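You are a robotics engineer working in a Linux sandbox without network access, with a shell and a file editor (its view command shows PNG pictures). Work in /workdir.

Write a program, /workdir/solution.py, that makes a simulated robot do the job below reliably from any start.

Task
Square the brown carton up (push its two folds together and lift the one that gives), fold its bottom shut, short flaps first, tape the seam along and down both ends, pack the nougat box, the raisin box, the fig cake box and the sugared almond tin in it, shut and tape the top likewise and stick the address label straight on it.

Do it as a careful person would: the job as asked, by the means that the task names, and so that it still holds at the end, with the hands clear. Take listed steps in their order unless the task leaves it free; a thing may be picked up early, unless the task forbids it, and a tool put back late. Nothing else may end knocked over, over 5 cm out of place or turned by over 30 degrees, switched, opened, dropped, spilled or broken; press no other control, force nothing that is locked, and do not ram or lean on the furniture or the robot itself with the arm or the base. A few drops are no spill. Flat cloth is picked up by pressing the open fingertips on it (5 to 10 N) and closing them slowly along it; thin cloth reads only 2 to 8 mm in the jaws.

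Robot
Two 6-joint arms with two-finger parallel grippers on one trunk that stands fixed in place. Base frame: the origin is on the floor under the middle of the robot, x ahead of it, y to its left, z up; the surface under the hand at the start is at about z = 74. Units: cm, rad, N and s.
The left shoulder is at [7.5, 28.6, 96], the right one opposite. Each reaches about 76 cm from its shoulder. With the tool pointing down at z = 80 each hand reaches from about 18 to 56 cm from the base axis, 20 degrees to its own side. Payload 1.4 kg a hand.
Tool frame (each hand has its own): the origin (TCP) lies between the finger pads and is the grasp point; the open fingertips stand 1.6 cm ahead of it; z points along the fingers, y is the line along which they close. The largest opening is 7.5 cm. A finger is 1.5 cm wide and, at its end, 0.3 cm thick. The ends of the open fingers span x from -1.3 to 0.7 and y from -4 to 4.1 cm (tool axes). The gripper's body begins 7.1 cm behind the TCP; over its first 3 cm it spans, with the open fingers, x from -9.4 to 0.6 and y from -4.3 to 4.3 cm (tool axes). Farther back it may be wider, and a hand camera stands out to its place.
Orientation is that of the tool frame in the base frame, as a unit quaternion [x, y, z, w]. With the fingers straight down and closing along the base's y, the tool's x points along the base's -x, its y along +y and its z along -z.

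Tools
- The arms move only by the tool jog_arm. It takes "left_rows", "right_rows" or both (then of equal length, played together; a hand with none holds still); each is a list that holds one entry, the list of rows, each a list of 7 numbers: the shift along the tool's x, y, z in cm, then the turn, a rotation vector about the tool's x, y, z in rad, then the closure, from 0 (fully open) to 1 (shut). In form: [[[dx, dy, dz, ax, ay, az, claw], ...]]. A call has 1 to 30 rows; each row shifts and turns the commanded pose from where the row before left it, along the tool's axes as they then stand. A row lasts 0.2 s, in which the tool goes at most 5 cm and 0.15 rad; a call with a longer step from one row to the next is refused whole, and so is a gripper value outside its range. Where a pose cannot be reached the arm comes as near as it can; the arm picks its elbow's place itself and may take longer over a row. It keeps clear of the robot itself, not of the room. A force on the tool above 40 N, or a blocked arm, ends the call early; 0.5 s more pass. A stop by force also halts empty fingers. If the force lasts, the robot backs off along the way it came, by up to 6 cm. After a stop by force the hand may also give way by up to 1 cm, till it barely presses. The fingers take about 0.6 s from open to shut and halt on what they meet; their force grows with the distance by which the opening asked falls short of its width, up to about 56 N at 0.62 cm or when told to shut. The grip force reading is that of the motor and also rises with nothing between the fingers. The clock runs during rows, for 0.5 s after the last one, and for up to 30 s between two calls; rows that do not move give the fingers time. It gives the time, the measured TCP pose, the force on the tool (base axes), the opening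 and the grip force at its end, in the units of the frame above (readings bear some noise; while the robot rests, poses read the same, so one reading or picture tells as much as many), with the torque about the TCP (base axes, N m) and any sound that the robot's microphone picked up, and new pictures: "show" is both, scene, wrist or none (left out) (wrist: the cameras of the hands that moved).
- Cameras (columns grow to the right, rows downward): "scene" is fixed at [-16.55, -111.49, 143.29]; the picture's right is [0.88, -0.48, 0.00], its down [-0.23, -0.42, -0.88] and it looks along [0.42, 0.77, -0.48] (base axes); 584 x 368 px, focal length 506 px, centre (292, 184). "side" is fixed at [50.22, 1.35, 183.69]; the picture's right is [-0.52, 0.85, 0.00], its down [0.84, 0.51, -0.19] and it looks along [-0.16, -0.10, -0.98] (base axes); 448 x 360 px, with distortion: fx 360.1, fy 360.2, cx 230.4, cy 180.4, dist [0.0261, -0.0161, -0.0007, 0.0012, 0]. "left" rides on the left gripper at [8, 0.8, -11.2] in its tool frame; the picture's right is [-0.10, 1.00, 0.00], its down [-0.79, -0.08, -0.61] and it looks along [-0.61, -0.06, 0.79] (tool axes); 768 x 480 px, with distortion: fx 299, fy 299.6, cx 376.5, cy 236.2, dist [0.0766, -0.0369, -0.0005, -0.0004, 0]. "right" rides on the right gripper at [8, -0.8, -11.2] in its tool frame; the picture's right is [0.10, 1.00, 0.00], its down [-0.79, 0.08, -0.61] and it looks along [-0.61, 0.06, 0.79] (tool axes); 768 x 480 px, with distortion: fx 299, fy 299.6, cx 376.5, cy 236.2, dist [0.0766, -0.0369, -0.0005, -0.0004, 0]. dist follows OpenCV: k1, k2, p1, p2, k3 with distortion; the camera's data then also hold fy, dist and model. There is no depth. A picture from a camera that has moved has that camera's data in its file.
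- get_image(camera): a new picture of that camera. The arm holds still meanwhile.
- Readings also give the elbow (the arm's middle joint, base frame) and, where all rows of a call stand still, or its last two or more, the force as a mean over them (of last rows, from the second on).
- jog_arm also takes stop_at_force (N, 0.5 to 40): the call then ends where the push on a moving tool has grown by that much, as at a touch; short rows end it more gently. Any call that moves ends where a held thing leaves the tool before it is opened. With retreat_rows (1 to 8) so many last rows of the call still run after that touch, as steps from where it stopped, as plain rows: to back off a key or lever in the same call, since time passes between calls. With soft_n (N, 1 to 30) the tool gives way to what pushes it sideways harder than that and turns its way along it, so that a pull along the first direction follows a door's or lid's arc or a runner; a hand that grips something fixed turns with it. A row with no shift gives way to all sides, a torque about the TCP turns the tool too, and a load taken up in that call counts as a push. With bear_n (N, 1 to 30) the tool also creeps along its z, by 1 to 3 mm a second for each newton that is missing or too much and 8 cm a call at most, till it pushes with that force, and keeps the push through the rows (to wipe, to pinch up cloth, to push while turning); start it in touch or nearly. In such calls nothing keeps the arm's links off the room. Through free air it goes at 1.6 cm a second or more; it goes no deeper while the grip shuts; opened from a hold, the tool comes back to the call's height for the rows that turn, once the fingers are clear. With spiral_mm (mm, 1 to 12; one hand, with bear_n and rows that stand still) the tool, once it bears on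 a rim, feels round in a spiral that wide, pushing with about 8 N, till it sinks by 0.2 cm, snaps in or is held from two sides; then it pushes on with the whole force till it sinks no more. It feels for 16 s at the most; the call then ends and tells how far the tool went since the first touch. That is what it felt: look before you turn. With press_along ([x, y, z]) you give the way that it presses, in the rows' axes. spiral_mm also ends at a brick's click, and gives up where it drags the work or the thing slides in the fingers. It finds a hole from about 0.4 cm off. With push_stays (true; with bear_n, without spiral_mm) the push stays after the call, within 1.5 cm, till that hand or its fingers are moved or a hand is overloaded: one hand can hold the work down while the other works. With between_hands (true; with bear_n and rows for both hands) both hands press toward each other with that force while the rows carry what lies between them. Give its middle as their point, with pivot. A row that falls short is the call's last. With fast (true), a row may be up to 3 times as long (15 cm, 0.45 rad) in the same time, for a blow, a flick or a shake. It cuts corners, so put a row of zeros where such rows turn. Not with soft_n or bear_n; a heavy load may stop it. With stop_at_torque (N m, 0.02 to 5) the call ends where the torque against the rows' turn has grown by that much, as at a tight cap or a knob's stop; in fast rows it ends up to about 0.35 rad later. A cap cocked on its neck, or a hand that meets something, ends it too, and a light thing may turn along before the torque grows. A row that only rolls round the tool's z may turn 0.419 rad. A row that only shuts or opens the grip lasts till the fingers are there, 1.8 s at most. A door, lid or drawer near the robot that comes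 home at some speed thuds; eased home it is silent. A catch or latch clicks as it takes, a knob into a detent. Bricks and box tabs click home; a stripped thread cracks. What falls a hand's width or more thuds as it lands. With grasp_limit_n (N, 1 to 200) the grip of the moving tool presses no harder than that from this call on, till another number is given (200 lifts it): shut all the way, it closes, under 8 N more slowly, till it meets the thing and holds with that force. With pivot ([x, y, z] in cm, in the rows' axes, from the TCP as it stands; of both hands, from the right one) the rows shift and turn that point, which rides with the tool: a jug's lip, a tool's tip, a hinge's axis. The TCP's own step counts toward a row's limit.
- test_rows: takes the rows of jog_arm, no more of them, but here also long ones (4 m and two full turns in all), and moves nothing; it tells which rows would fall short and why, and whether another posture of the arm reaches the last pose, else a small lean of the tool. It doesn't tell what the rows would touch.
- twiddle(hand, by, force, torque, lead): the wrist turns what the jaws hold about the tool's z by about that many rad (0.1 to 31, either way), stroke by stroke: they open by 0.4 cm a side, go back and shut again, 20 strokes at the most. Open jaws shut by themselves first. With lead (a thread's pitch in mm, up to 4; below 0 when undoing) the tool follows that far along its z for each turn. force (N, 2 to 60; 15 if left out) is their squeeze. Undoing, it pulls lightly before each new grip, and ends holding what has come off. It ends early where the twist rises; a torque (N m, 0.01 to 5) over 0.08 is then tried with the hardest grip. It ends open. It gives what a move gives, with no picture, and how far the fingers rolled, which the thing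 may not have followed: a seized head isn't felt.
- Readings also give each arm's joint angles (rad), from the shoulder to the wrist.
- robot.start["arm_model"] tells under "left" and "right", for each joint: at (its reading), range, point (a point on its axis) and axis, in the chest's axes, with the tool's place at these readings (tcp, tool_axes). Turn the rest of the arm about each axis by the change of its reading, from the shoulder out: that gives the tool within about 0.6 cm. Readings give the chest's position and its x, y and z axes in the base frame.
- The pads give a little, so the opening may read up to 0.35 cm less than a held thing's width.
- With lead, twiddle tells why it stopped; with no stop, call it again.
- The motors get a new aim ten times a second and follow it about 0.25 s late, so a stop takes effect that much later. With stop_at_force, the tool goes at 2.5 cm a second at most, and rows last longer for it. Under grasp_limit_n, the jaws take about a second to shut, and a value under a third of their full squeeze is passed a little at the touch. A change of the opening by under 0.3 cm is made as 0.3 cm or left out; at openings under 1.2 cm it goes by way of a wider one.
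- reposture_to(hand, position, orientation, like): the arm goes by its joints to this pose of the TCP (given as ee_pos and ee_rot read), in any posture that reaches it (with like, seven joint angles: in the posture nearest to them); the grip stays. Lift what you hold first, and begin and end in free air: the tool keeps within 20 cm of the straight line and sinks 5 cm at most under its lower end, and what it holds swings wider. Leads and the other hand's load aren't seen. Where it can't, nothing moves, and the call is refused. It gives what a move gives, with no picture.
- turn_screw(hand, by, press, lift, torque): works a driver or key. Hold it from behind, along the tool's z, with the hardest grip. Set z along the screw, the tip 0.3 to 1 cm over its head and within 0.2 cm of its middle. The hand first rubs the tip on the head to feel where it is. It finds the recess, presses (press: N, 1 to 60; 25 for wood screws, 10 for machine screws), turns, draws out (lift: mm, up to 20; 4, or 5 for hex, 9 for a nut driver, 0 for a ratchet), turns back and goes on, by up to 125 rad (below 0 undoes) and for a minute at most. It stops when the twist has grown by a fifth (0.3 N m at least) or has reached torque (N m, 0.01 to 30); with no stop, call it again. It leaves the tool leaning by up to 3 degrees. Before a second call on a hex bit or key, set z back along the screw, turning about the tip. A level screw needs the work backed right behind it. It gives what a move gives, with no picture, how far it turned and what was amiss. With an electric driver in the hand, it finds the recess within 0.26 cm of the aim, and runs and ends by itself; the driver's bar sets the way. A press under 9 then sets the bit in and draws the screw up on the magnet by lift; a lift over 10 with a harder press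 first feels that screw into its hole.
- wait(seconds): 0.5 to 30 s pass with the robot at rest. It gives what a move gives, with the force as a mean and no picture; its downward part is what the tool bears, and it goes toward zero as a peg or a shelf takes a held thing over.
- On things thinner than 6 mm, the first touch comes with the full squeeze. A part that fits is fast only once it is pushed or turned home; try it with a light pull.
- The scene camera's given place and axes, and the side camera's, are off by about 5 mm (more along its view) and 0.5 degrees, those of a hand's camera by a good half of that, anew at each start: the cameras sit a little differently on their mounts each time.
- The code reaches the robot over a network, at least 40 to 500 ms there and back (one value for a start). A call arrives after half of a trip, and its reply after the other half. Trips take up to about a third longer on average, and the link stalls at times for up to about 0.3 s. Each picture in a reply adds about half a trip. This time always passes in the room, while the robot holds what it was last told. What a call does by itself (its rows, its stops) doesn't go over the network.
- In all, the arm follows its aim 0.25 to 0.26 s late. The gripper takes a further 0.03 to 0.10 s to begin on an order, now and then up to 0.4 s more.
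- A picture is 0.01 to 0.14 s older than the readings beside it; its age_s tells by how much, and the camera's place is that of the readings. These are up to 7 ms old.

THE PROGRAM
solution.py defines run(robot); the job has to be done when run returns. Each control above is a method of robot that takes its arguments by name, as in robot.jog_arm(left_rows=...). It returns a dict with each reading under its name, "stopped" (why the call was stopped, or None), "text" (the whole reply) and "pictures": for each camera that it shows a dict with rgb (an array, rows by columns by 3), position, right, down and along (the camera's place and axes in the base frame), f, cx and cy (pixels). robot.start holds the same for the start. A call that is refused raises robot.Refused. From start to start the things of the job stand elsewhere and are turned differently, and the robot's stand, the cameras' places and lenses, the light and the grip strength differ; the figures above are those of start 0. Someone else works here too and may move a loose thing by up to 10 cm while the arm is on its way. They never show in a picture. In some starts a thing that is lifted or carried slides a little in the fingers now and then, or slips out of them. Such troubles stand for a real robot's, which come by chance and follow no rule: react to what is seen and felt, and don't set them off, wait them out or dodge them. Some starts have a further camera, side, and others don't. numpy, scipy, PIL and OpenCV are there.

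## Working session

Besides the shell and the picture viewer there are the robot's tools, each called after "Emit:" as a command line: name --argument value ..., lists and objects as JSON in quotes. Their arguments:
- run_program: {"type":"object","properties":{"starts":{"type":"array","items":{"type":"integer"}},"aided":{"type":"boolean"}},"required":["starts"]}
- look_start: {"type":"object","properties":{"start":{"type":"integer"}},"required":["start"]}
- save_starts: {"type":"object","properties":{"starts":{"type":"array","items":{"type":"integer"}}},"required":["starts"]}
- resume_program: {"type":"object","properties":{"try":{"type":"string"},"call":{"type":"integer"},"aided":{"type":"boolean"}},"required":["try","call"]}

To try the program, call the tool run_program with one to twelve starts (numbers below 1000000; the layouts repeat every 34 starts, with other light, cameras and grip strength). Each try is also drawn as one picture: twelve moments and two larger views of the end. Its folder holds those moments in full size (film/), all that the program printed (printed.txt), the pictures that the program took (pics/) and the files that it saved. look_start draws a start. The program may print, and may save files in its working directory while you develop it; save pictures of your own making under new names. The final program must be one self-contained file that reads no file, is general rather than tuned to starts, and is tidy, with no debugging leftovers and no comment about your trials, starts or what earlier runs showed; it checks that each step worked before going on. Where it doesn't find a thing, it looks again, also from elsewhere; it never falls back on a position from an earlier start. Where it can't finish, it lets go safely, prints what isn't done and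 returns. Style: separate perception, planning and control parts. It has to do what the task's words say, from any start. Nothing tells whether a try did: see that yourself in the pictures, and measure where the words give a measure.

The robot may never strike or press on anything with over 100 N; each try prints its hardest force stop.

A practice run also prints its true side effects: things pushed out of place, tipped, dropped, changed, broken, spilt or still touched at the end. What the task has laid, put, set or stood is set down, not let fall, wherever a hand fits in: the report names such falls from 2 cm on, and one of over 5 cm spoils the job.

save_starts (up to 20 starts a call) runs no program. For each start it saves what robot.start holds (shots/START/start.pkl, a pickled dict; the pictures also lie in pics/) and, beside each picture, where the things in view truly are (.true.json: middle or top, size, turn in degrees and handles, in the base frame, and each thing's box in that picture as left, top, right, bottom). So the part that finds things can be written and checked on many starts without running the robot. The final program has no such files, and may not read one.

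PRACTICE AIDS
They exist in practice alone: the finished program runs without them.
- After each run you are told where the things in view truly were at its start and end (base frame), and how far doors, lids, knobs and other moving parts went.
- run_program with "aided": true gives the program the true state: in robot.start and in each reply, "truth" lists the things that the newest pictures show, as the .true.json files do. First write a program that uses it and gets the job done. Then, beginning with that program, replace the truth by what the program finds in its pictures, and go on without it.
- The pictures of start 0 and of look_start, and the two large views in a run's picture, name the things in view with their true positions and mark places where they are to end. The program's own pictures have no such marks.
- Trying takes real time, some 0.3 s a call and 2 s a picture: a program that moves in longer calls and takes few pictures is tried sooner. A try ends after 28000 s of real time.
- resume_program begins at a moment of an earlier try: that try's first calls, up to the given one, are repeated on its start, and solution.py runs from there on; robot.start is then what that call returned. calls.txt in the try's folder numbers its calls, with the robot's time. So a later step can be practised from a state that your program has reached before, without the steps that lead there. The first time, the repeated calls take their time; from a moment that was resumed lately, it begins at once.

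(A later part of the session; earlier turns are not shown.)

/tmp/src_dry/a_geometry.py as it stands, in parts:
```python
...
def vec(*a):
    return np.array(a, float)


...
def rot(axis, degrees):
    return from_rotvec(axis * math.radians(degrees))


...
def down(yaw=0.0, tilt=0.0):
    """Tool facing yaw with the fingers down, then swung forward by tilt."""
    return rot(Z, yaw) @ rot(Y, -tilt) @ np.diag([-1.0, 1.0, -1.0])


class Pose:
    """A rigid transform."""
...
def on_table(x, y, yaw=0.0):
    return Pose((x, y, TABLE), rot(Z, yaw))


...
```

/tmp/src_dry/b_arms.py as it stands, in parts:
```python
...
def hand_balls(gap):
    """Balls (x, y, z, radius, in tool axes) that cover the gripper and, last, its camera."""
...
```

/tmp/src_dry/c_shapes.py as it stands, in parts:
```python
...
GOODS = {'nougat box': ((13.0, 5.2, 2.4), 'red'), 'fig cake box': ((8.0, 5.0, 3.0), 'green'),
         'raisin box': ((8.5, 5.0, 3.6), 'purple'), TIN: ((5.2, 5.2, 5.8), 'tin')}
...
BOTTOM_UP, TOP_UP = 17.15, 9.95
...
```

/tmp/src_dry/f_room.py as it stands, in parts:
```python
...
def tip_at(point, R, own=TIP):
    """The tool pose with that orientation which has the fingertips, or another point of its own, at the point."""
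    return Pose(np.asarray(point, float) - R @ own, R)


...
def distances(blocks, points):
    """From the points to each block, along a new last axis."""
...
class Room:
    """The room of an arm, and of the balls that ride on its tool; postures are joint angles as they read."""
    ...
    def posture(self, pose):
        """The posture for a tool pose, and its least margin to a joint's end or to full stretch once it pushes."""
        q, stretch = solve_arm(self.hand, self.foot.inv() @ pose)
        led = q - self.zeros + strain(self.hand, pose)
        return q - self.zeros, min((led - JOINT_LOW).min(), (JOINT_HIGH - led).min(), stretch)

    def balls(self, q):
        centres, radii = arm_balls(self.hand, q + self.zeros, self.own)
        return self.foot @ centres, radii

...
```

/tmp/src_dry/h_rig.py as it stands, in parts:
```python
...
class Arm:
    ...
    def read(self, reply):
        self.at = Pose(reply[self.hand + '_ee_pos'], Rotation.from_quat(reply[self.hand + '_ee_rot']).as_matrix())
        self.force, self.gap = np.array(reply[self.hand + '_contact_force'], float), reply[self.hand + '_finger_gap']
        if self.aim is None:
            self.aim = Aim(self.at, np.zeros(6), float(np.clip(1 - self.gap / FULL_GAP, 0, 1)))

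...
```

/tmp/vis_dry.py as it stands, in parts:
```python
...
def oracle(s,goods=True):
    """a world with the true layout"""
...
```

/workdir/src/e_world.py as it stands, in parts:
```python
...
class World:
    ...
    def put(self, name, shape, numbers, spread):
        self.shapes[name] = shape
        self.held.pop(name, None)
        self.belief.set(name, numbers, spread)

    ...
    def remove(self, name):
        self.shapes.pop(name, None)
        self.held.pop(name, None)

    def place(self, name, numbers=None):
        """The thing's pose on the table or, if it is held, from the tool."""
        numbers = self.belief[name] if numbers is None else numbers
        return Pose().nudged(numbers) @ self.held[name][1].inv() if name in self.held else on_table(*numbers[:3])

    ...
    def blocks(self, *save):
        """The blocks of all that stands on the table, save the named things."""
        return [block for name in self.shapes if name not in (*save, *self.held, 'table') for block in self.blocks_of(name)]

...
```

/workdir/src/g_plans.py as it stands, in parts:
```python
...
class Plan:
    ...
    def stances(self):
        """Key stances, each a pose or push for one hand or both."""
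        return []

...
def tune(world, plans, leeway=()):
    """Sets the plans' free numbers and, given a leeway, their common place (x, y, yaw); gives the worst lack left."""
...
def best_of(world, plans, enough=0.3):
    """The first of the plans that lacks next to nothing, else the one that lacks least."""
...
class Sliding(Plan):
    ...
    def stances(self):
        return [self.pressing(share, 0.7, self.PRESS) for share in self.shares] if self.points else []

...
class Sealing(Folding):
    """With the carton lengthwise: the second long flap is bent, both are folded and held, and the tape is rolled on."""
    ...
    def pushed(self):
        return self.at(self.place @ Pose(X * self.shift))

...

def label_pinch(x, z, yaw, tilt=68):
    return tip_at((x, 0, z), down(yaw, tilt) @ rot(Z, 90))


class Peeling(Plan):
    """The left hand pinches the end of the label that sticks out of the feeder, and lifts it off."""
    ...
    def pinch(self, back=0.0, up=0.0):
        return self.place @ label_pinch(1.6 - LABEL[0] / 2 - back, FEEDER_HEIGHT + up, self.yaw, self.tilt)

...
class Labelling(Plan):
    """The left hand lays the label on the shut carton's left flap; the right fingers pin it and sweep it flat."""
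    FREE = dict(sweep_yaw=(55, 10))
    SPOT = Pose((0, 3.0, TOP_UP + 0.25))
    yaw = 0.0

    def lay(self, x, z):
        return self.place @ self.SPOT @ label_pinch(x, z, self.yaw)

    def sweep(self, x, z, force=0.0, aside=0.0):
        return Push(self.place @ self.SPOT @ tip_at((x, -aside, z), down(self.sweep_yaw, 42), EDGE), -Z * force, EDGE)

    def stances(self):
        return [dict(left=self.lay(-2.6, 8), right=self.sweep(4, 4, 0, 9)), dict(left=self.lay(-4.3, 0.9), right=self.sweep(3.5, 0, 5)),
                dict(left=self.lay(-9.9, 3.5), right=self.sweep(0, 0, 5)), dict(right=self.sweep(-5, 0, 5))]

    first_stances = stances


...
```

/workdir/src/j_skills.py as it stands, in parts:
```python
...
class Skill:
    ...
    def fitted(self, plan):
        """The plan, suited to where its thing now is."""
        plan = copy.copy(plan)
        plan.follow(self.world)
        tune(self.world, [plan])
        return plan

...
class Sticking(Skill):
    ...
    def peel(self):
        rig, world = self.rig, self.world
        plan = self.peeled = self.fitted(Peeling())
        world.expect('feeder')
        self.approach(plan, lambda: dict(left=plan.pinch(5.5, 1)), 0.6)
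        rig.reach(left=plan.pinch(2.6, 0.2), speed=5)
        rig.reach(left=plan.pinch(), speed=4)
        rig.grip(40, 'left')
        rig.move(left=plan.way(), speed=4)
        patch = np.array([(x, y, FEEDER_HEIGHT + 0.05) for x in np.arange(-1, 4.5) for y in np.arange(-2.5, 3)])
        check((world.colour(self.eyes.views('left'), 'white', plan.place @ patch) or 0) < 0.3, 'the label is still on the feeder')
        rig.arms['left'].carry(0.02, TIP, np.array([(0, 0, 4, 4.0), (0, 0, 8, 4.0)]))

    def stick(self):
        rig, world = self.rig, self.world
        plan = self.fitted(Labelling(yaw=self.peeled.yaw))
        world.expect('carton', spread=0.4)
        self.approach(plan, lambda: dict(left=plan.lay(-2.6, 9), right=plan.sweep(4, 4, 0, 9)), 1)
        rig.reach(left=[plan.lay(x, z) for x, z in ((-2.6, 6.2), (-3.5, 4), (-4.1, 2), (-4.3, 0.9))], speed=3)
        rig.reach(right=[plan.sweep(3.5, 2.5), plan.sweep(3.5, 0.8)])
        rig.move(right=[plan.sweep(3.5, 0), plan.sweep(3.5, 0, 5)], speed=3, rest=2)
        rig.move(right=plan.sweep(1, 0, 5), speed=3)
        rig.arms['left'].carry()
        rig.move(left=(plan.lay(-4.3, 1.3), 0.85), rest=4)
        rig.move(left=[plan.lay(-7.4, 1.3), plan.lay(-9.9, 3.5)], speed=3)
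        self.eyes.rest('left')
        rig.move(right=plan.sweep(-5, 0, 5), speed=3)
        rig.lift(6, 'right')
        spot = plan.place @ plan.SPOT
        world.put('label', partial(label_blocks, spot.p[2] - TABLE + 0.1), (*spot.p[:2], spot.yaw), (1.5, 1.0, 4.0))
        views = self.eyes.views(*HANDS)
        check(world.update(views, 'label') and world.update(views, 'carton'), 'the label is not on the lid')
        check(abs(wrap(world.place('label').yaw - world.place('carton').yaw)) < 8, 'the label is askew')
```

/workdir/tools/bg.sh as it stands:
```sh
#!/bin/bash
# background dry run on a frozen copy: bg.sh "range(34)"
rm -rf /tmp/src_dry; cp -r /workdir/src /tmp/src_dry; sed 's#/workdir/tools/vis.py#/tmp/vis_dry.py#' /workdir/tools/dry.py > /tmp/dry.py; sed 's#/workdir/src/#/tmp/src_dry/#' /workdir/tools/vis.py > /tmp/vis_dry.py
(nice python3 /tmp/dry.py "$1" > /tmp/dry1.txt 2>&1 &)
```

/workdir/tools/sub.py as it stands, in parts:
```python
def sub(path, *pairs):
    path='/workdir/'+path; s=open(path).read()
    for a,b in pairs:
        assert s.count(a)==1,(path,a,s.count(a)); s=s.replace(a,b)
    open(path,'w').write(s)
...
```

```bash
cd /workdir; cat > /tmp/pk.py <<'E'
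__name__='x'
exec(open('/workdir/tools/plan1.py').read())
for s in (16,19,23,27,2):
    W=oracle(s)
    for n in GOODS: W.remove(n)
    se=Sealing(on_table(47,-12,0),hinge=TOP_UP,sequel=Labelling); tune(W,[se],vec(5,6,10))
    pl=se.pushed.place@Pose(X*0.5)
    W.put('carton',partial(standing_carton,TOP_UP),(*pl.p[:2],pl.yaw,0,90,90,90,90),[.3]*8)
    out=[]
    for roll in (90,-90):
        globals()['label_pinch']=lambda x,z,yaw,tilt=68: tip_at((x, 0, z), down(yaw, tilt) @ rot(Z, roll))
        p=Peeling(W.place('feeder')); tune(W,[p])
        l=Labelling(pl,yaw=p.yaw); tune(W,[l])
        r=Room(W,'left',hand_balls(3),W.blocks('feeder'))
        mins=[]
        for st in p.stances():
            q,m=r.posture(st['left']); c,ra=r.balls(q); d=distances(r.blocks,c).min(-1)[0]-ra
            mins.append('%.2f/%.1f@%d'%(m,d.min(),d.argmin()))
        out.append('\n   roll %d peel %.1f (yaw %.0f tilt %.0f) lab %.1f %s'%(roll,p.lack,p.yaw,p.tilt,l.lack,' '.join(mins)))
    globals()['label_pinch']=lambda x,z,yaw,tilt=68: tip_at((x, 0, z), down(yaw, tilt) @ rot(Z, 90))
    print(s,'feeder',W.belief['feeder'].round(),'carton',W.belief['carton'][:3].round(),'lack %.1f'%se.lack,*out)
print(hand_balls(3).round(1), len(ra))
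E
time python3 /tmp/pk.py; cat src/b_arms.py | sed -n 1,98p
```

```text
16 feeder [55.  3. 16.] carton [ 57. -13.  -3.] lack 1.8 
   roll 90 peel 1.5 (yaw -21 tilt 64) lab 1.3 0.78/3.3@5 0.86/1.5@15 0.87/2.0@16 0.84/2.9@10 0.81/5.6@6 0.75/9.0@2 
   roll -90 peel 0.4 (yaw -12 tilt 77) lab 1.3 0.16/4.4@2 0.23/5.4@31 0.23/5.2@7 0.21/5.0@3 0.19/5.8@3 0.14/8.5@1
19 feeder [59.  1. 25.] carton [ 56. -15.  -4.] lack 2.2 
   roll 90 peel 6.8 (yaw -7 tilt 67) lab 0.2 0.47/-1.0@18 0.53/-1.1@22 0.53/-1.7@22 0.51/-0.0@16 0.49/3.6@10 0.46/7.5@6 
   roll -90 peel 2.6 (yaw -24 tilt 71) lab 0.2 0.14/2.7@7 0.21/0.8@31 0.20/1.9@31 0.19/4.2@11 0.16/5.3@3 0.12/7.7@3
23 feeder [60. -4. 22.] carton [ 55. -19.  -8.] lack 1.7 
   roll 90 peel 6.8 (yaw -4 tilt 67) lab 0.4 0.22/-1.4@14 0.17/-1.1@0 0.18/-1.7@22 0.19/-0.1@16 0.17/3.6@10 0.11/7.5@6 
   roll -90 peel 2.7 (yaw -24 tilt 70) lab 0.4 0.13/2.6@7 0.20/0.8@31 0.19/1.8@31 0.18/4.1@11 0.16/5.2@3 0.12/7.7@1
27 feeder [63.  4. 14.] carton [ 57. -12.  -3.] lack 1.8 
   roll 90 peel 6.0 (yaw -4 tilt 72) lab 0.0 0.60/-0.8@16 0.68/-1.2@26 0.68/-1.2@25 0.65/-0.5@16 0.62/3.4@16 0.58/7.4@16 
   roll -90 peel 0.9 (yaw -15 tilt 61) lab 0.0 0.15/4.8@31 0.22/1.8@31 0.21/2.8@31 0.20/5.5@31 0.18/7.2@1 0.14/9.2@1
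2 feeder [55.  3.  0.] carton [ 57. -13.  -4.] lack 1.8 
   roll 90 peel 0.3 (yaw -3 tilt 68) lab 0.1 0.74/5.9@9 0.79/2.2@15 0.81/3.0@16 0.80/4.5@16 0.77/7.3@10 0.71/11.1@6 
   roll -90 peel 0.1 (yaw -3 tilt 69) lab 1.4 0.18/7.3@2 0.23/7.0@31 0.23/7.2@3 0.21/7.2@3 0.19/8.2@1 0.16/11.1@1
[[ -4.4   0.  -10.    3. ]
 [ -0.2   1.6   1.1   0.6]
 [ -0.2  -1.6   1.1   0.6]
 [ -0.4   1.8  -0.3   0.9]
 [ -0.4  -1.8  -0.3   0.9]
 [ -2.    1.8  -0.6   0.7]
 [ -2.   -1.8  -0.6   0.7]
 [ -0.6   2.1  -2.6   1.1]
 [ -0.6  -2.1  -2.6   1.1]
 [ -3.6   2.1  -2.6   1. ]
 [ -3.6  -2.1  -2.6   1. ]
 [ -0.7   2.5  -5.2   1.3]
 [ -0.7  -2.5  -5.2   1.3]
 [ -3.5   2.5  -5.2   1.3]
 [ -3.5  -2.5  -5.2   1.3]
 [ -6.    2.4  -4.7   1.2]
 [ -6.   -2.4  -4.7   1.2]
 [ -8.4   2.5  -6.    1.2]
 [ -8.4  -2.5  -6.    1.2]
 [ -0.9  -2.9  -8.3   1.7]
 [ -0.9   0.   -8.3   1.7]
 [ -0.9   2.9  -8.3   1.7]
 [ -4.4  -2.9  -8.3   1.7]
 [ -4.4   0.   -8.3   1.7]
 [ -4.4   2.9  -8.3   1.7]
 [ -7.9  -2.9  -8.3   1.7]
 [ -7.9   0.   -8.3   1.7]
 [ -7.9   2.9  -8.3   1.7]
 [ -4.4   0.  -12.    3.1]
 [  0.5   0.  -12.3   1.2]
 [  4.2   0.  -12.3   1.2]
 [  8.4   0.  -12.    2.1]] 38


# ======================================================================================================================
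# The arms' build
# ======================================================================================================================
ARM_BASE = {'left': vec(6, 30, 96), 'right': vec(6, -30, 96)}
UPPER_ARM, FOREARM, FOREARM_BEND = 26.4, math.hypot(24.5, 6.0), math.atan2(6.0, 24.5)
JOINT_LOW = vec(-2.58, -1.53, 0.04, -1.53, -1.53, -2.05)
JOINT_HIGH = vec(2.58, 2.05, 3.05, 1.53, 1.53, 2.05)
JOINT_STIFFNESS = vec(80, 80, 80, 10, 10, 10) * 100
WRIST = vec(-4.4, 0, -16.63)
TIP = vec(-0.25, 0, 1.6)
FULL_GAP = 7.5


def solve_arm(hand, pose):
    """Joint angles (yaw, three pitches, side swing, roll) for a tool pose, and its margin to full stretch (dm)."""
    base = ARM_BASE[hand]
    wrist = pose @ WRIST
    yaw = math.atan2(wrist[1] - base[1], wrist[0] - base[0])
    c, s = math.cos(yaw), math.sin(yaw)
    M = np.array([[c, s, 0], [-s, c, 0], [0, 0, 1]]) @ pose.R * (-1, 1, -1)
    pitch, roll = math.atan2(M[0, 2], M[2, 2]), math.atan2(M[1, 0], M[1, 1])
    swing = -math.asin(min(max(M[1, 2], -1), 1))
    r = math.hypot(*(wrist - base)[:2]) - 2 + 7.4 * math.sin(pitch)
    h = wrist[2] - base[2] + 7.4 * math.cos(pitch)
    span = math.hypot(r, h)
    bend = math.acos(min(max((span ** 2 - UPPER_ARM ** 2 - FOREARM ** 2) / (2 * UPPER_ARM * FOREARM), -1), 1))
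    lean = math.atan2(r, h) - math.atan2(FOREARM * math.sin(bend), UPPER_ARM + FOREARM * math.cos(bend))
    elbow = bend + FOREARM_BEND
    q = vec(yaw, lean, elbow, (pitch - lean - elbow + 2 * math.pi) % (2 * math.pi) - math.pi, swing, roll)
    return q, (UPPER_ARM + FOREARM - span) / 10


def joint_axes(hand, q):
    """Axes of the six joints, a point on each, and the tool's pose."""
    R = from_rotvec(Z * q[0])
    side, out = R[:, 1], R[:, 0]
    shoulder = ARM_BASE[hand] + 2 * out
    elbow = shoulder + UPPER_ARM * (out * math.sin(q[1]) + Z * math.cos(q[1]))
    a = q[1] + q[2] - FOREARM_BEND
    joint4 = elbow + FOREARM * (out * math.sin(a) + Z * math.cos(a))
    R = R @ from_rotvec(Y * (q[1] + q[2] + q[3] - math.pi))
    wrist, swing_axis = joint4 - 7.4 * R[:, 2], R[:, 0]
    R = R @ from_rotvec(X * q[4]) @ from_rotvec(Z * q[5])
    return (np.array([Z, side, side, side, swing_axis, R[:, 2]]),
            np.array([ARM_BASE[hand], shoulder, elbow, joint4, wrist, wrist]), Pose(wrist, R * (-1, 1, -1)) @ Pose(-WRIST))


def tool_pose(hand, q):
    return joint_axes(hand, q)[2]


def turns(axis, angles):
    """Rotation matrices about a base axis (0, 1 or 2) for many angles."""
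    i, j = (axis + 1) % 3, (axis + 2) % 3
    R = np.zeros((len(angles), 3, 3))
    R[:, axis, axis], R[:, i, i], R[:, j, j] = 1, np.cos(angles), np.cos(angles)
    R[:, j, i], R[:, i, j] = np.sin(angles), -np.sin(angles)
    return R


def hand_balls(gap):
    """Balls (x, y, z, radius, in tool axes) that cover the gripper and, last, its camera."""
    finger = [(-0.25, 0.15, 1.1, 0.6), (-0.4, 0.3, -0.3, 0.9), (-2, 0.3, -0.6, 0.7), (-0.6, 0.6, -2.6, 1.1),
              (-3.6, 0.6, -2.6, 1.0), (-0.7, 1.0, -5.2, 1.3), (-3.5, 1.0, -5.2, 1.3), (-6, 0.9, -4.7, 1.2), (-8.4, 1.0, -6, 1.2)]
    body = [(x, y, -8.3, 1.7) for x in (-0.9, -4.4, -7.9) for y in (-2.9, 0, 2.9)]
    rest = [(-4.4, 0, -12, 3.1), (0.5, 0, -12.3, 1.2), (4.2, 0, -12.3, 1.2), (8.4, 0, -12, 2.1)]
    fingers = [(x, side * (y + gap / 2), z, r) for x, y, z, r in finger for side in (1, -1)]
    return np.array([(-4.4, 0, -10, 3.0)] + fingers + body + rest, float)


def arm_balls(hand, q, own):
    """Centres (n, m, 3) and radii (m) of balls that cover what rides on the tool and the arm, for n postures."""
    q = np.atleast_2d(q)
    R = turns(2, q[:, 0])
    out = R[:, :, 0]
    way = lambda a: out * np.sin(a)[:, None] + Z * np.cos(a)[:, None]
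    elbow = ARM_BASE[hand] + 2 * out + UPPER_ARM * way(q[:, 1])
    joint4 = elbow + FOREARM * way(q[:, 1] + q[:, 2] - FOREARM_BEND)
    R = R @ turns(1, q[:, 1:4].sum(1) - math.pi)
    wrist = joint4 - 7.4 * R[:, :, 2]
    links = [wrist, wrist + 5.6 * R[:, :, 0], joint4, 0.7 * joint4 + 0.3 * elbow, 0.4 * joint4 + 0.6 * elbow, elbow]
    R = R @ turns(0, q[:, 4]) @ turns(2, q[:, 5]) * (-1, 1, -1)
    tool = wrist[:, None] + (own[:, :3] - WRIST) @ R.transpose(0, 2, 1)
    return np.concatenate([tool, np.stack(links, 1)], 1), np.r_[own[:, 3], 4.2, 4.2, 5.2, 3.6, 3.8, 5.0]


def arm_blocks(hand, tool, gap):
    """Blocks that cover an arm, for what it hides in a picture."""
    _, shoulder, elbow, joint4, wrist, _ = joint_axes(hand, solve_arm(hand, tool)[0])[1]
    links = [(ARM_BASE[hand] - 10 * Z, shoulder, 9), (shoulder, elbow, 9), (elbow, joint4, 9), (joint4, wrist, 9),
             (wrist, tool @ vec(-4.4, 0, -11), 7)]
    blocks = [Block(Pose((a + b) / 2, aim(b - a, X + 0.1 * Y)), (d, d, norm(b - a) + 6), form=DRUM) for a, b, d in links]
    parts = [((-4.4, 0, -8.2), (10.4, 10.4, 3.2))]
    for x, z, wide, thick, long in ((-0.6, 0.4, 2.4, 0.9, 2.6), (-1.6, -2, 4.4, 1.7, 2.4), (-3.8, -5, 9, 2.7, 3.8)):
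        parts += [((x, side * (gap + thick - 0.1) / 2, z), (wide, thick, long)) for side in (1, -1)]
    return blocks + [Block(tool @ Pose(at), size) for at, size in parts]
real	0m33.869s
user	0m33.363s
sys	0m0.040s
```

```bash
cd /workdir; python3 - <<'E'
exec(open('tools/sub.py').read())
sub('src/g_plans.py',
('''def label_pinch(x, z, yaw, tilt=68):
    return tip_at((x, 0, z), down(yaw, tilt) @ rot(Z, 90))''','''def label_pinch(x, z, yaw, roll, tilt=68):
    return tip_at((x, 0, z), down(yaw, tilt) @ rot(Z, roll))'''),
('FEEDER_HEIGHT + up, self.yaw, self.tilt)','FEEDER_HEIGHT + up, self.yaw, self.roll, self.tilt)'),
("    yaw = 0.0\n\n    def lay","    yaw, roll = 0.0, 90\n\n    def lay"),
('label_pinch(x, z, self.yaw)','label_pinch(x, z, self.yaw, self.roll)'))
sub('src/j_skills.py',
('plan = self.peeled = self.fitted(Peeling())','plan = self.peeled = best_of(world, (self.fitted(Peeling(roll=roll)) for roll in (90, -90)), 1.8)'),
('Labelling(yaw=self.peeled.yaw)','Labelling(yaw=self.peeled.yaw, roll=self.peeled.roll)'))
E
cat /tmp/dry1.txt | cut -c1-260; ls runs | tail -5; ls shots | tr '\n' ' '; python3 tools/build.py dev/x_job.py STOP=None PATIENCE=4; tools/bg.sh "[19,23,27,16]"
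```

```text
0 sim 1116 calls 456 pics 199 cpu 41 sug(28,40) slidel1.0 bring fig(38,30) bring | take fig lack:4; take328 l trunk:-0.5; take329 l trunk:-0.5; take330 l trunk:-0.3; take334 l trunk:-0.3
3 sim 1158 calls 479 pics 212 cpu 51 fig(30,27) sug(42,45) nou(43,31) slidelr0.8 slidelr1.0 bring bring | 
6 sim 1126 calls 467 pics 204 cpu 48 fig(31,44) sug(41,45) slidelr1.0 bring fig(37,30) bring | take334 l thing:-0.7
9 sim 1107 calls 456 pics 201 cpu 42 fig(36,44) sug(34,33) slidelr1.0 bring bring | 
12 sim 1164 calls 480 pics 207 cpu 48 fig(35,41) nou(38,32) sug(44,41) rai(36,21) slidelr1.0 bring bring | take334 l thing:0.1
15 sim 1156 calls 479 pics 207 cpu 47 fig(36,41) nou(41,17) sug(45,40) slidelr1.0 bring fig(46,18) bring | 
18 sim 1195 calls 502 pics 213 cpu 55 fig(41,36) rai(41,27) nou(51,24) sug(50,37) slidelr1.0 draw2/8!0 bring nou(49,21)!2 fig(40,37)!2 | 
21 sim 1131 calls 467 pics 204 cpu 38 nou(33,48) sug(45,50) slidelr1.0 bring nou(33,46) bring | 
24 sim 1170 calls 488 pics 210 cpu 51 fig(41,36) sug(50,33) slidelr1.0 draw8/32!0 bring nou(55,20) fig(40,32) draw8/32!0 | take334 l thing:-0.6
27 sim 1156 calls 490 pics 209 cpu 64 fig(36,31) nou(38,22) rai(49,28) sug(48,16) slidelr1.0 draw4/16!0 bring nou(38,17) bring draw4/16!0 | TROUBLE take the label: there is no way for the left hand (peel543 approach76)
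30 sim 1170 calls 487 pics 210 cpu 48 fig(35,36) nou(38,27) rai(35,18) sug(44,36) slidelr1.0 draw2/8!0 bring bring | take334 l thing:0.1
33 sim 1127 calls 467 pics 204 cpu 43 sug(30,50) slidelr1.0 bring nou(48,41) fig(40,24) bring | crack147 r thing:-0.3; crack150 r thing:-0.3; crack151 r thing:0.1; take nou lack:3; take329 l thing:0.1; take330 l thing:0.1
107_start38
108_start38
109_start38
110_start38
111_start38
0 1 10 100 1000 11 12 13 14 15 16 17 18 19 2 20 2001 21 22 23 24 25 26 27 28 29 3 30 30002 31 32 33 34 35 4 400003 5 6 68 7 777 8 888 9 2897 lines
```

Emit:
run_program --starts '[43]' --aided true

```text
start 43: the program ran to its end; ended at 1381 s after 896 calls; force stops 0; side effects: none; picture: runs/112_start43/film.png
truly, at the start (base frame, cm): nougat box middle [50.1, 32.0, 75.2], turned -60.0 degrees; brown carton inside top [48.5, -13.7, 81.8], turned -75.0 degrees; raisin box middle [38.7, 18.8, 75.8], turned -66.0 degrees; fig cake box middle [36.9, 7.0, 75.5], turned -87.0 degrees; sugared almond tin middle [45.4, 7.3, 76.9], turned 66.0 degrees; address label middle [65.7, 18.3, 81.5], turned -85.0 degrees; brown carton left bottom flap middle [43.7, -11.3, 74.8], turned to 0.0 degrees (shut 90.0, open 0.0); brown carton front bottom flap middle [44.2, -14.8, 74.2], turned to 0.0 degrees (shut 90.0, open 0.0); brown carton left wall middle [51.7, -9.2, 74.8], turned to 2.0 degrees (shut 90.0, open 0.0); brown carton back bottom flap middle [48.1, -29.3, 75.1], turned to 0.0 degrees (shut 90.0, open 0.0); brown carton right bottom flap middle [49.4, -32.6, 74.4], turned to -0.0 degrees (shut 90.0, open 0.0); brown carton left top flap middle [59.6, -7.0, 74.8], turned to 0.0 degrees (shut 90.0, open 0.0); brown carton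 back wall middle [56.5, -27.1, 75.1], turned to 178.0 degrees (shut 90.0, open 0.0); brown carton front top flap middle [60.9, -10.3, 74.2], turned to 0.0 degrees (shut 90.0, open 0.0); brown carton right wall middle [57.4, -30.5, 74.4], turned to 2.0 degrees (shut 90.0, open 0.0); brown carton back top flap middle [64.8, -24.8, 75.1], turned to 0.0 degrees (shut 90.0, open 0.0)
truly, at the end (base frame, cm): brown carton middle [54.6, -3.5, 79.0], turned 0.0 degrees; address label middle [54.6, -8.0, 84.0], turned -90.0 degrees; brown carton left top flap middle [47.3, -11.2, 83.4], turned to 89.8 degrees (shut 90.0, open 0.0); brown carton left wall middle [43.5, -11.2, 79.0], turned to 89.5 degrees (shut 90.0, open 0.0); brown carton back top flap middle [54.7, -15.1, 83.8], turned to 90.1 degrees (shut 90.0, open 0.0); brown carton back wall middle [54.7, -18.9, 79.0], turned to 90.5 degrees (shut 90.0, open 0.0); red tape gun middle [57.5, -51.3, 76.9], turned 14.0 degrees
truly, parts that move: brown carton left bottom flap turns from 90 (shut) to 0 (open) degrees: 0 at the start, -0.1 to 130.5 on the way, 89.7 at the end; brown carton front bottom flap turns from 90 (shut) to 0 (open) degrees: 0 at the start, -5.6 to 90.3 on the way, 90 at the end; brown carton left wall turns from 90 (shut) to 0 (open) degrees: 2 at the start, 2 to 135 on the way, 89.5 at the end; brown carton back bottom flap turns from 90 (shut) to 0 (open) degrees: 0 at the start, -3 to 90.3 on the way, 90 at the end; brown carton right bottom flap turns from 90 (shut) to 0 (open) degrees: -0 at the start, -1.1 to 120.8 on the way, 89.7 at the end; brown carton left top flap turns from 90 (shut) to 0 (open) degrees: 0 at the start, -0.7 to 111.9 on the way, 89.8 at the end; brown carton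 back wall turns from 90 (shut) to 0 (open) degrees: 178 at the start, 45 to 178 on the way, 90.5 at the end; brown carton front top flap turns from 90 (shut) to 0 (open) degrees: 0 at the start, -8.4 to 90.2 on the way, 90.1 at the end
Done.
```

Emit:
run_program --starts '[58]' --aided true

```text
start 58: the program ran to its end; ended at 867 s after 549 calls; force stops 0; side effects: pc gun is still touched; picture: runs/113_start58/film.png
truly, at the start (base frame, cm): brown carton middle [54.1, -21.1, 74.2], turned -91.0 degrees; nougat box middle [55.5, 21.3, 75.2], turned -100.0 degrees; brown carton inside top [49.9, -21.0, 81.8], turned -91.0 degrees; raisin box middle [43.1, 21.2, 75.8], turned -138.0 degrees; fig cake box middle [45.5, 5.3, 75.5], turned -50.0 degrees; sugared almond tin middle [56.7, 7.1, 76.9], turned 87.0 degrees; address label middle [66.2, 9.0, 81.5], turned -95.0 degrees; brown carton left bottom flap middle [45.9, -17.4, 74.8], turned to 0.0 degrees (shut 90.0, open 0.0); brown carton front bottom flap middle [45.5, -20.9, 74.2], turned to 0.0 degrees (shut 90.0, open 0.0); brown carton back bottom flap middle [45.1, -35.9, 75.1], turned to 0.0 degrees (shut 90.0, open 0.0); brown carton left wall middle [54.2, -17.6, 74.8], turned to 2.0 degrees (shut 90.0, open 0.0); brown carton right bottom flap middle [45.4, -39.5, 74.4], turned to -0.0 degrees (shut 90.0, open 0.0); brown carton back wall middle [53.8, -36.1, 75.1], turned to 178.0 degrees (shut 90.0, open 0.0); brown carton right wall middle [53.7, -39.7, 74.4], turned to 2.0 degrees (shut 90.0, open 0.0); brown carton left top flap middle [62.4, -17.8, 74.8], turned to 0.0 degrees (shut 90.0, open 0.0); brown carton front top flap middle [62.7, -21.3, 74.2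], turned to 0.0 degrees (shut 90.0, open 0.0)
truly, at the end (base frame, cm): brown carton middle [54.3, -7.7, 86.4], turned 179.0 degrees; nougat box middle [55.5, 21.3, 75.2], turned -100.0 degrees; brown carton inside top [54.1, -15.4, 90.6], turned 179.0 degrees; raisin box middle [41.5, 26.7, 75.8], turned 179.0 degrees; fig cake box middle [40.2, 35.6, 75.5], turned 0.0 degrees; sugared almond tin middle [48.8, 35.4, 76.9], turned 88.0 degrees; address label middle [66.2, 9.0, 81.5], turned -95.0 degrees; red tape gun middle [54.2, -52.9, 79.1], turned -25.0 degrees; brown carton back top flap middle [53.9, -23.0, 77.8], turned to 1.6 degrees (shut 90.0, open 0.0); brown carton back wall middle [53.9, -23.1, 86.4], turned to 90.4 degrees (shut 90.0, open 0.0); brown carton back bottom flap middle [53.9, -19.3, 91.2], turned to 90.2 degrees (shut 90.0, open 0.0); brown carton right top flap middle [42.9, -15.2, 78.2], turned to -0.1 degrees (shut 90.0, open 0.0); brown carton right wall middle [42.9, -15.2, 86.4], turned to 89.6 degrees (shut 90.0, open 0.0); brown carton right bottom flap middle [46.7, -15.3, 90.8], turned to 89.9 degrees (shut 90.0, open 0.0); brown carton left top flap middle [65.2, -15.7, 78.2], turned to 0.0 degrees (shut 90.0, open 0.0); brown carton left bottom flap middle [61.4, -15.6, 90.8], turned to 89.9 degrees (shut 90.0, open 0.0)
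truly, parts that move: brown carton left bottom flap turns from 90 (shut) to 0 (open) degrees: 0 at the start, -0.5 to 131.2 on the way, 89.9 at the end; brown carton front bottom flap turns from 90 (shut) to 0 (open) degrees: 0 at the start, -5.6 to 90.3 on the way, 90.1 at the end; brown carton back bottom flap turns from 90 (shut) to 0 (open) degrees: 0 at the start, -3.7 to 90.3 on the way, 90.2 at the end; brown carton left wall turns from 90 (shut) to 0 (open) degrees: 2 at the start, 2 to 135 on the way, 89.6 at the end; brown carton right bottom flap turns from 90 (shut) to 0 (open) degrees: -0 at the start, -1.3 to 123.6 on the way, 89.9 at the end; brown carton back wall turns from 90 (shut) to 0 (open) degrees: 178 at the start, 45 to 178 on the way, 90.4 at the end; brown carton right wall turns from 90 (shut) to 0 (open) degrees: 2 at the start, 2 to 92.4 on the way, 89.6 at the end; brown carton left top flap turns from 90 (shut) to 0 (open) degrees: 0 at the start, 0 to 0 on the way, 0 at the end
#345 TROUBLE the carton has left its place fold_longs:2415 insist:2120 run:2890 TRUE [46.4 -15.9 86.4] yaw -5 sh -1 up[88 50 88 50] low[nan 0 nan 2]
#382 TROUBLE the carton has left its place fold_longs:2415 insist:2120 run:2890 TRUE [46.5 -15.4 86.4] yaw -3 sh -1 up[88 52 88 52] low[nan -0 -0 2]
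#469 !! right row 3 (row 3: the arm can't take that pose from this posture; short by 0.7 cm and 0.035 rad) roll:2514 lay_leg:2564 lay_far_leg:2576
#471 !! right row 1 (row 1: joint 4 at its end (1 is at the shoulder); short by 1.4 cm and 0.035 rad) roll:2514 roll_on_wall:2520 lay_leg:2567
#528 TROUBLE something is in the way lower:2438 set_down:2449 put_back:2630 TRUE [54 -15.4 86.4] yaw -1 sh -0 up[90 90 90 90] low[nan -0 -0 nan]
#531 !! left row 3 (row 3: the arm can't take that pose from this posture; short by 0.9 cm and 0.017 rad) back_off:2154 insist:2124 run:2890
#531 TROUBLE a hand fell short of its goal back_off:2154 insist:2124 run:2890 TRUE [54 -15.4 86.4] yaw -1 sh -0 up[90 90 90 90] low[nan -0 -0 2]
#540 TROUBLE something is in the way lower:2438 set_down:2449 put_back:2630 TRUE [54 -15.5 86.4] yaw -1 sh -0 up[90 90 90 90] low[nan nan -0 2]
#549 TROUBLE something is in the way lower:2438 set_down:2449 put_back:2630 TRUE [54 -15.5 86.4] yaw -1 sh -0 up[90 90 90 90] low[nan nan -0 2]
#549 END 11 put the tape gun back SystemError('out of patience') run:2890 insist:2124 _dback:2867
```

```bash
cat /tmp/dry1.txt | cut -c1-300
```

```text
19 sim 1160 calls 480 pics 207 cpu 47 fig(31,32) nou(44,32) rai(31,23) sug(30,13) slidelr1.0 bring bring | 
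23 sim 1181 calls 489 pics 213 cpu 52 fig(31,31) rai(31,22) sug(40,31) slidelr1.0 draw2/8!0 bring bring draw2/8!0 draw4/16!0 | take334 l thing:0.1
27 sim 1210 calls 509 pics 216 cpu 48 fig(36,31) nou(38,22) rai(49,28) sug(48,16) slidelr1.0 draw4/16!0 bring nou(38,17) bring draw4/16!0 | 
16 sim 1163 calls 479 pics 207 cpu 52 fig(31,30) nou(44,30) rai(27,18) sug(47,17)!2 slidelr1.0 bring bring | 
```

```bash
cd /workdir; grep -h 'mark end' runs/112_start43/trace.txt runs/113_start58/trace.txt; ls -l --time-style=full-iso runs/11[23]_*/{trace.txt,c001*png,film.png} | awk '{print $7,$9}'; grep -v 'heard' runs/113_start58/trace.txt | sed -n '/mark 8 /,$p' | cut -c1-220
```

```text
#896 == mark end sim 1381 real 2429
#549 == mark end sim 867 real 1309
00:00:00.000000000 runs/112_start43/film.png
14:57:37.224872191 runs/112_start43/trace.txt
00:00:00.000000000 runs/113_start58/film.png
15:20:43.516938464 runs/113_start58/trace.txt
#298 == mark 8 sim 500 real 746
#298 >> bend the other long bottom flap in
#303 see carton rss [45.6 -1 68.2 -2.1 85.1 36.2 78.8 -0.4] -> [45.6 -0.9 68.8 -2.5 84.6 35 81.5 -1.1] 121 0.78 TRUE [45.7 -1 86.4] yaw 69 sh -3 up[88 36 82 -1] low[nan 2 -0 1] 0s
#320 see carton rss [46 -14 -4.4 -2.5 86 35 86 37 ] -> [46.2 -14.2 -4.3 -2.6 92.9 30.6 86.7 36.6] 126 0.86 TRUE [46.4 -14.3 86.4] yaw -4 sh -2 up[87 28 88 37] low[nan -0 -0 1] 0s
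#320 == mark 9 sim 536 real 794
#320 >> fold the long bottom flaps
#326 see carton lrss [46.2 -14.2 -4.3 -2.6 92.9 30.6 86.7 36.6] -> [46.2 -14.3 -4.5 -2.5 92.7 29.7 86.5 36.4] 129 0.82 TRUE [46.4 -14.3 86.4] yaw -4 sh -2 up[87 28 88 37] low[nan -0 nan 1] 0s
#345 see carton lrss [46 -14 -4.4 -2.5 92.7 51 86.5 51 ] -> [46.2 -15.8 -5.5 -2 92.6 51.6 86.3 51.6] 122 0.82 TRUE [46.4 -15.9 86.4] yaw -5 sh -1 up[88 50 88 50] low[nan 0 nan 2] 0s
#345 TROUBLE the carton has left its place fold_longs:2415 insist:2120 run:2890 TRUE [46.4 -15.9 86.4] yaw -5 sh -1 up[88 50 88 50] low[nan 0 nan 2]
#345 RETRY after None
#357 see carton lrss [46.2 -15.8 -5.5 -2 92.6 51.6 86.3 51.6] -> [46.2 -15.7 -5.7 -1.6 92.7 52 85.2 50.5] 172 0.86 TRUE [46.4 -15.9 86.4] yaw -5 sh -1 up[88 50 88 50] low[nan 0 -0 2] 0s
#363 see carton lrss [46.2 -15.7 -5.7 -1.6 92.7 52 85.2 50.5] -> [46.2 -15.7 -5.6 -1.9 92.5 51.9 85.4 50.8] 123 0.81 TRUE [46.4 -15.9 86.4] yaw -5 sh -1 up[88 50 88 50] low[nan 0 nan 2] 0s
#382 see carton lrss [46 -14 -4.4 -1.9 92.5 51 85.4 51 ] -> [46.2 -15.2 -2.9 -1.7 92.4 53.1 85.1 54.1] 129 0.81 TRUE [46.5 -15.4 86.4] yaw -3 sh -1 up[88 52 88 52] low[nan -0 -0 2] 0s
#382 TROUBLE the carton has left its place fold_longs:2415 insist:2120 run:2890 TRUE [46.5 -15.4 86.4] yaw -3 sh -1 up[88 52 88 52] low[nan -0 -0 2]
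#382 RETRY after None
#394 see carton lrss [46.2 -15.2 -2.9 -1.7 92.4 53.1 85.1 54.1] -> [46.2 -15.1 -2.9 -1.2 92.5 52.6 85.4 53.2] 174 0.86 TRUE [46.4 -15.4 86.4] yaw -3 sh -1 up[88 52 88 52] low[nan -0 -0 2] 0s
#400 see carton lrss [46.2 -15.1 -2.9 -1.2 92.5 52.6 85.4 53.2] -> [46.2 -15.2 -2.9 -1.5 92.4 53 85.2 53.3] 127 0.80 TRUE [46.5 -15.4 86.4] yaw -3 sh -1 up[88 52 88 52] low[nan -0 nan 2] 0s
#418 see carton lrss [46 -14 -4.4 -1.5 92.4 51 85.2 51 ] -> [46.2 -15.1 -1.9 -1.6 92.4 53.1 85.1 53.8] 127 0.81 TRUE [46.5 -15.3 86.4] yaw -2 sh -1 up[88 52 88 53] low[nan 0 nan 1] 0s
#418 == mark 10 sim 674 real 955
#418 >> tape the bottom
#423 see gun rss [68.7 -59.7 12.4] -> [68.6 -59.7 12.7] 53 0.84 TRUE [65.5 -61.5 76.9] y12.0 t0 0s
#438 see gun rss [59.7 -55.4 -25.4] -> [59.5 -55.8 -25.3] 106 0.78 TRUE [55.9 -55.3 76.9] y-26.0 t0 0s
#453 see carton lrss [46.2 -15 -1.8 -1.6 92.4 53.1 85.1 53.8] -> [46.2 -15.1 -1.8 -1.6 87.9 53 86.9 51.5] 125 0.76 TRUE [46.5 -15.3 86.4] yaw -2 sh -1 up[88 52 88 53] low[nan nan -0 nan] gun [0.2 0.1 2.1 0.3 3.3 0.5] 43 
#459 see carton lrss [46.2 -15.1 -1.8 -1.6 87.9 53 86.9 51.5] -> [46.2 -15.1 -1.8 -1.6 86.7 52.7 86.8 52.3] 130 0.76 TRUE [46.5 -15.3 86.4] yaw -2 sh -1 up[88 52 88 53] low[nan nan -0 nan] gun [0.1 0 2.3 0.8 3.3 0.6] 47 
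#469 !! right row 3 (row 3: the arm can't take that pose from this posture; short by 0.7 cm and 0.035 rad) roll:2514 lay_leg:2564 lay_far_leg:2576
#471 !! right row 1 (row 1: joint 4 at its end (1 is at the shoulder); short by 1.4 cm and 0.035 rad) roll:2514 roll_on_wall:2520 lay_leg:2567
#479 see carton lrss [43.4 -15 -1.8 -1.6 90 88 90 88 ] -> [44 -14.9 -1.3 -1.2 90 89.2 90 88.4] 83 0.81 TRUE [44.2 -15.2 86.4] yaw -1 sh -0 up[90 90 90 90] low[nan nan -0 1] gun [0.1 -0 2.3 1.1 2.8 -0.1] 46 0.60 0s
#489 see carton lrss [44 -14.9 -1.3 -1.2 90 88 90 88 ] -> [44 -14.9 -1.4 -0.7 89.9 87.1 89.3 91.2] 125 0.80 TRUE [44.2 -15.2 86.4] yaw -1 sh -0 up[90 90 90 90] low[nan 1 -0 1] gun [0.1 -0 2 1.1 3.2 -0.7] 49 0.61 0s
#512 see carton lss [53.2 -15.1 -1.4 -0.7 90 88 90 88 ] -> [53.2 -15.2 -2.8 -0.8 89.9 88.5 90.2 86.5] 99 0.79 TRUE [53.4 -15.5 86.4] yaw -3 sh -0 up[90 90 90 90] low[nan 0 -0 2] 0s
#526 see carton lss [53.8 -15.2 -2.8 -0.8 89.9 88.5 90.2 86.5] -> [53.8 -15 -1.2 -1 89.9 89.2 90.2 85.9] 105 0.82 TRUE [54 -15.4 86.4] yaw -1 sh -0 up[90 90 90 90] low[nan -0 -0 nan] 0s
#526 == mark 11 sim 832 real 1247
#526 >> put the tape gun back
#528 TROUBLE something is in the way lower:2438 set_down:2449 put_back:2630 TRUE [54 -15.4 86.4] yaw -1 sh -0 up[90 90 90 90] low[nan -0 -0 nan]
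#528 RETRY after None
#531 !! left row 3 (row 3: the arm can't take that pose from this posture; short by 0.9 cm and 0.017 rad) back_off:2154 insist:2124 run:2890
#531 TROUBLE a hand fell short of its goal back_off:2154 insist:2124 run:2890 TRUE [54 -15.4 86.4] yaw -1 sh -0 up[90 90 90 90] low[nan -0 -0 2]
#538 see carton lss [53.8 -15 -1.2 -1 89.9 89.2 90.2 85.9] -> [53.8 -15 -1.3 -0.8 89.8 89.2 90.2 86.3] 112 0.85 TRUE [54 -15.5 86.4] yaw -1 sh -0 up[90 90 90 90] low[nan nan -0 2] 0s
#540 TROUBLE something is in the way lower:2438 set_down:2449 put_back:2630 TRUE [54 -15.5 86.4] yaw -1 sh -0 up[90 90 90 90] low[nan nan -0 2]
#540 RETRY after None
#547 see carton lss [53.8 -15 -1.3 -0.8 89.8 89.2 90.2 86.3] -> [53.8 -15 -1.3 -0.9 89.7 89.4 90.2 86.5] 114 0.85 TRUE [54 -15.5 86.4] yaw -1 sh -0 up[90 90 90 90] low[nan nan -0 2] 0s
#549 TROUBLE something is in the way lower:2438 set_down:2449 put_back:2630 TRUE [54 -15.5 86.4] yaw -1 sh -0 up[90 90 90 90] low[nan nan -0 2]
#549 RETRY after None
#549 END 11 put the tape gun back SystemError('out of patience') run:2890 insist:2124 _dback:2867
#549 == mark end sim 867 real 1309ls: cannot access 'runs/11[23]_*/c001*png': No such file or directory
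```

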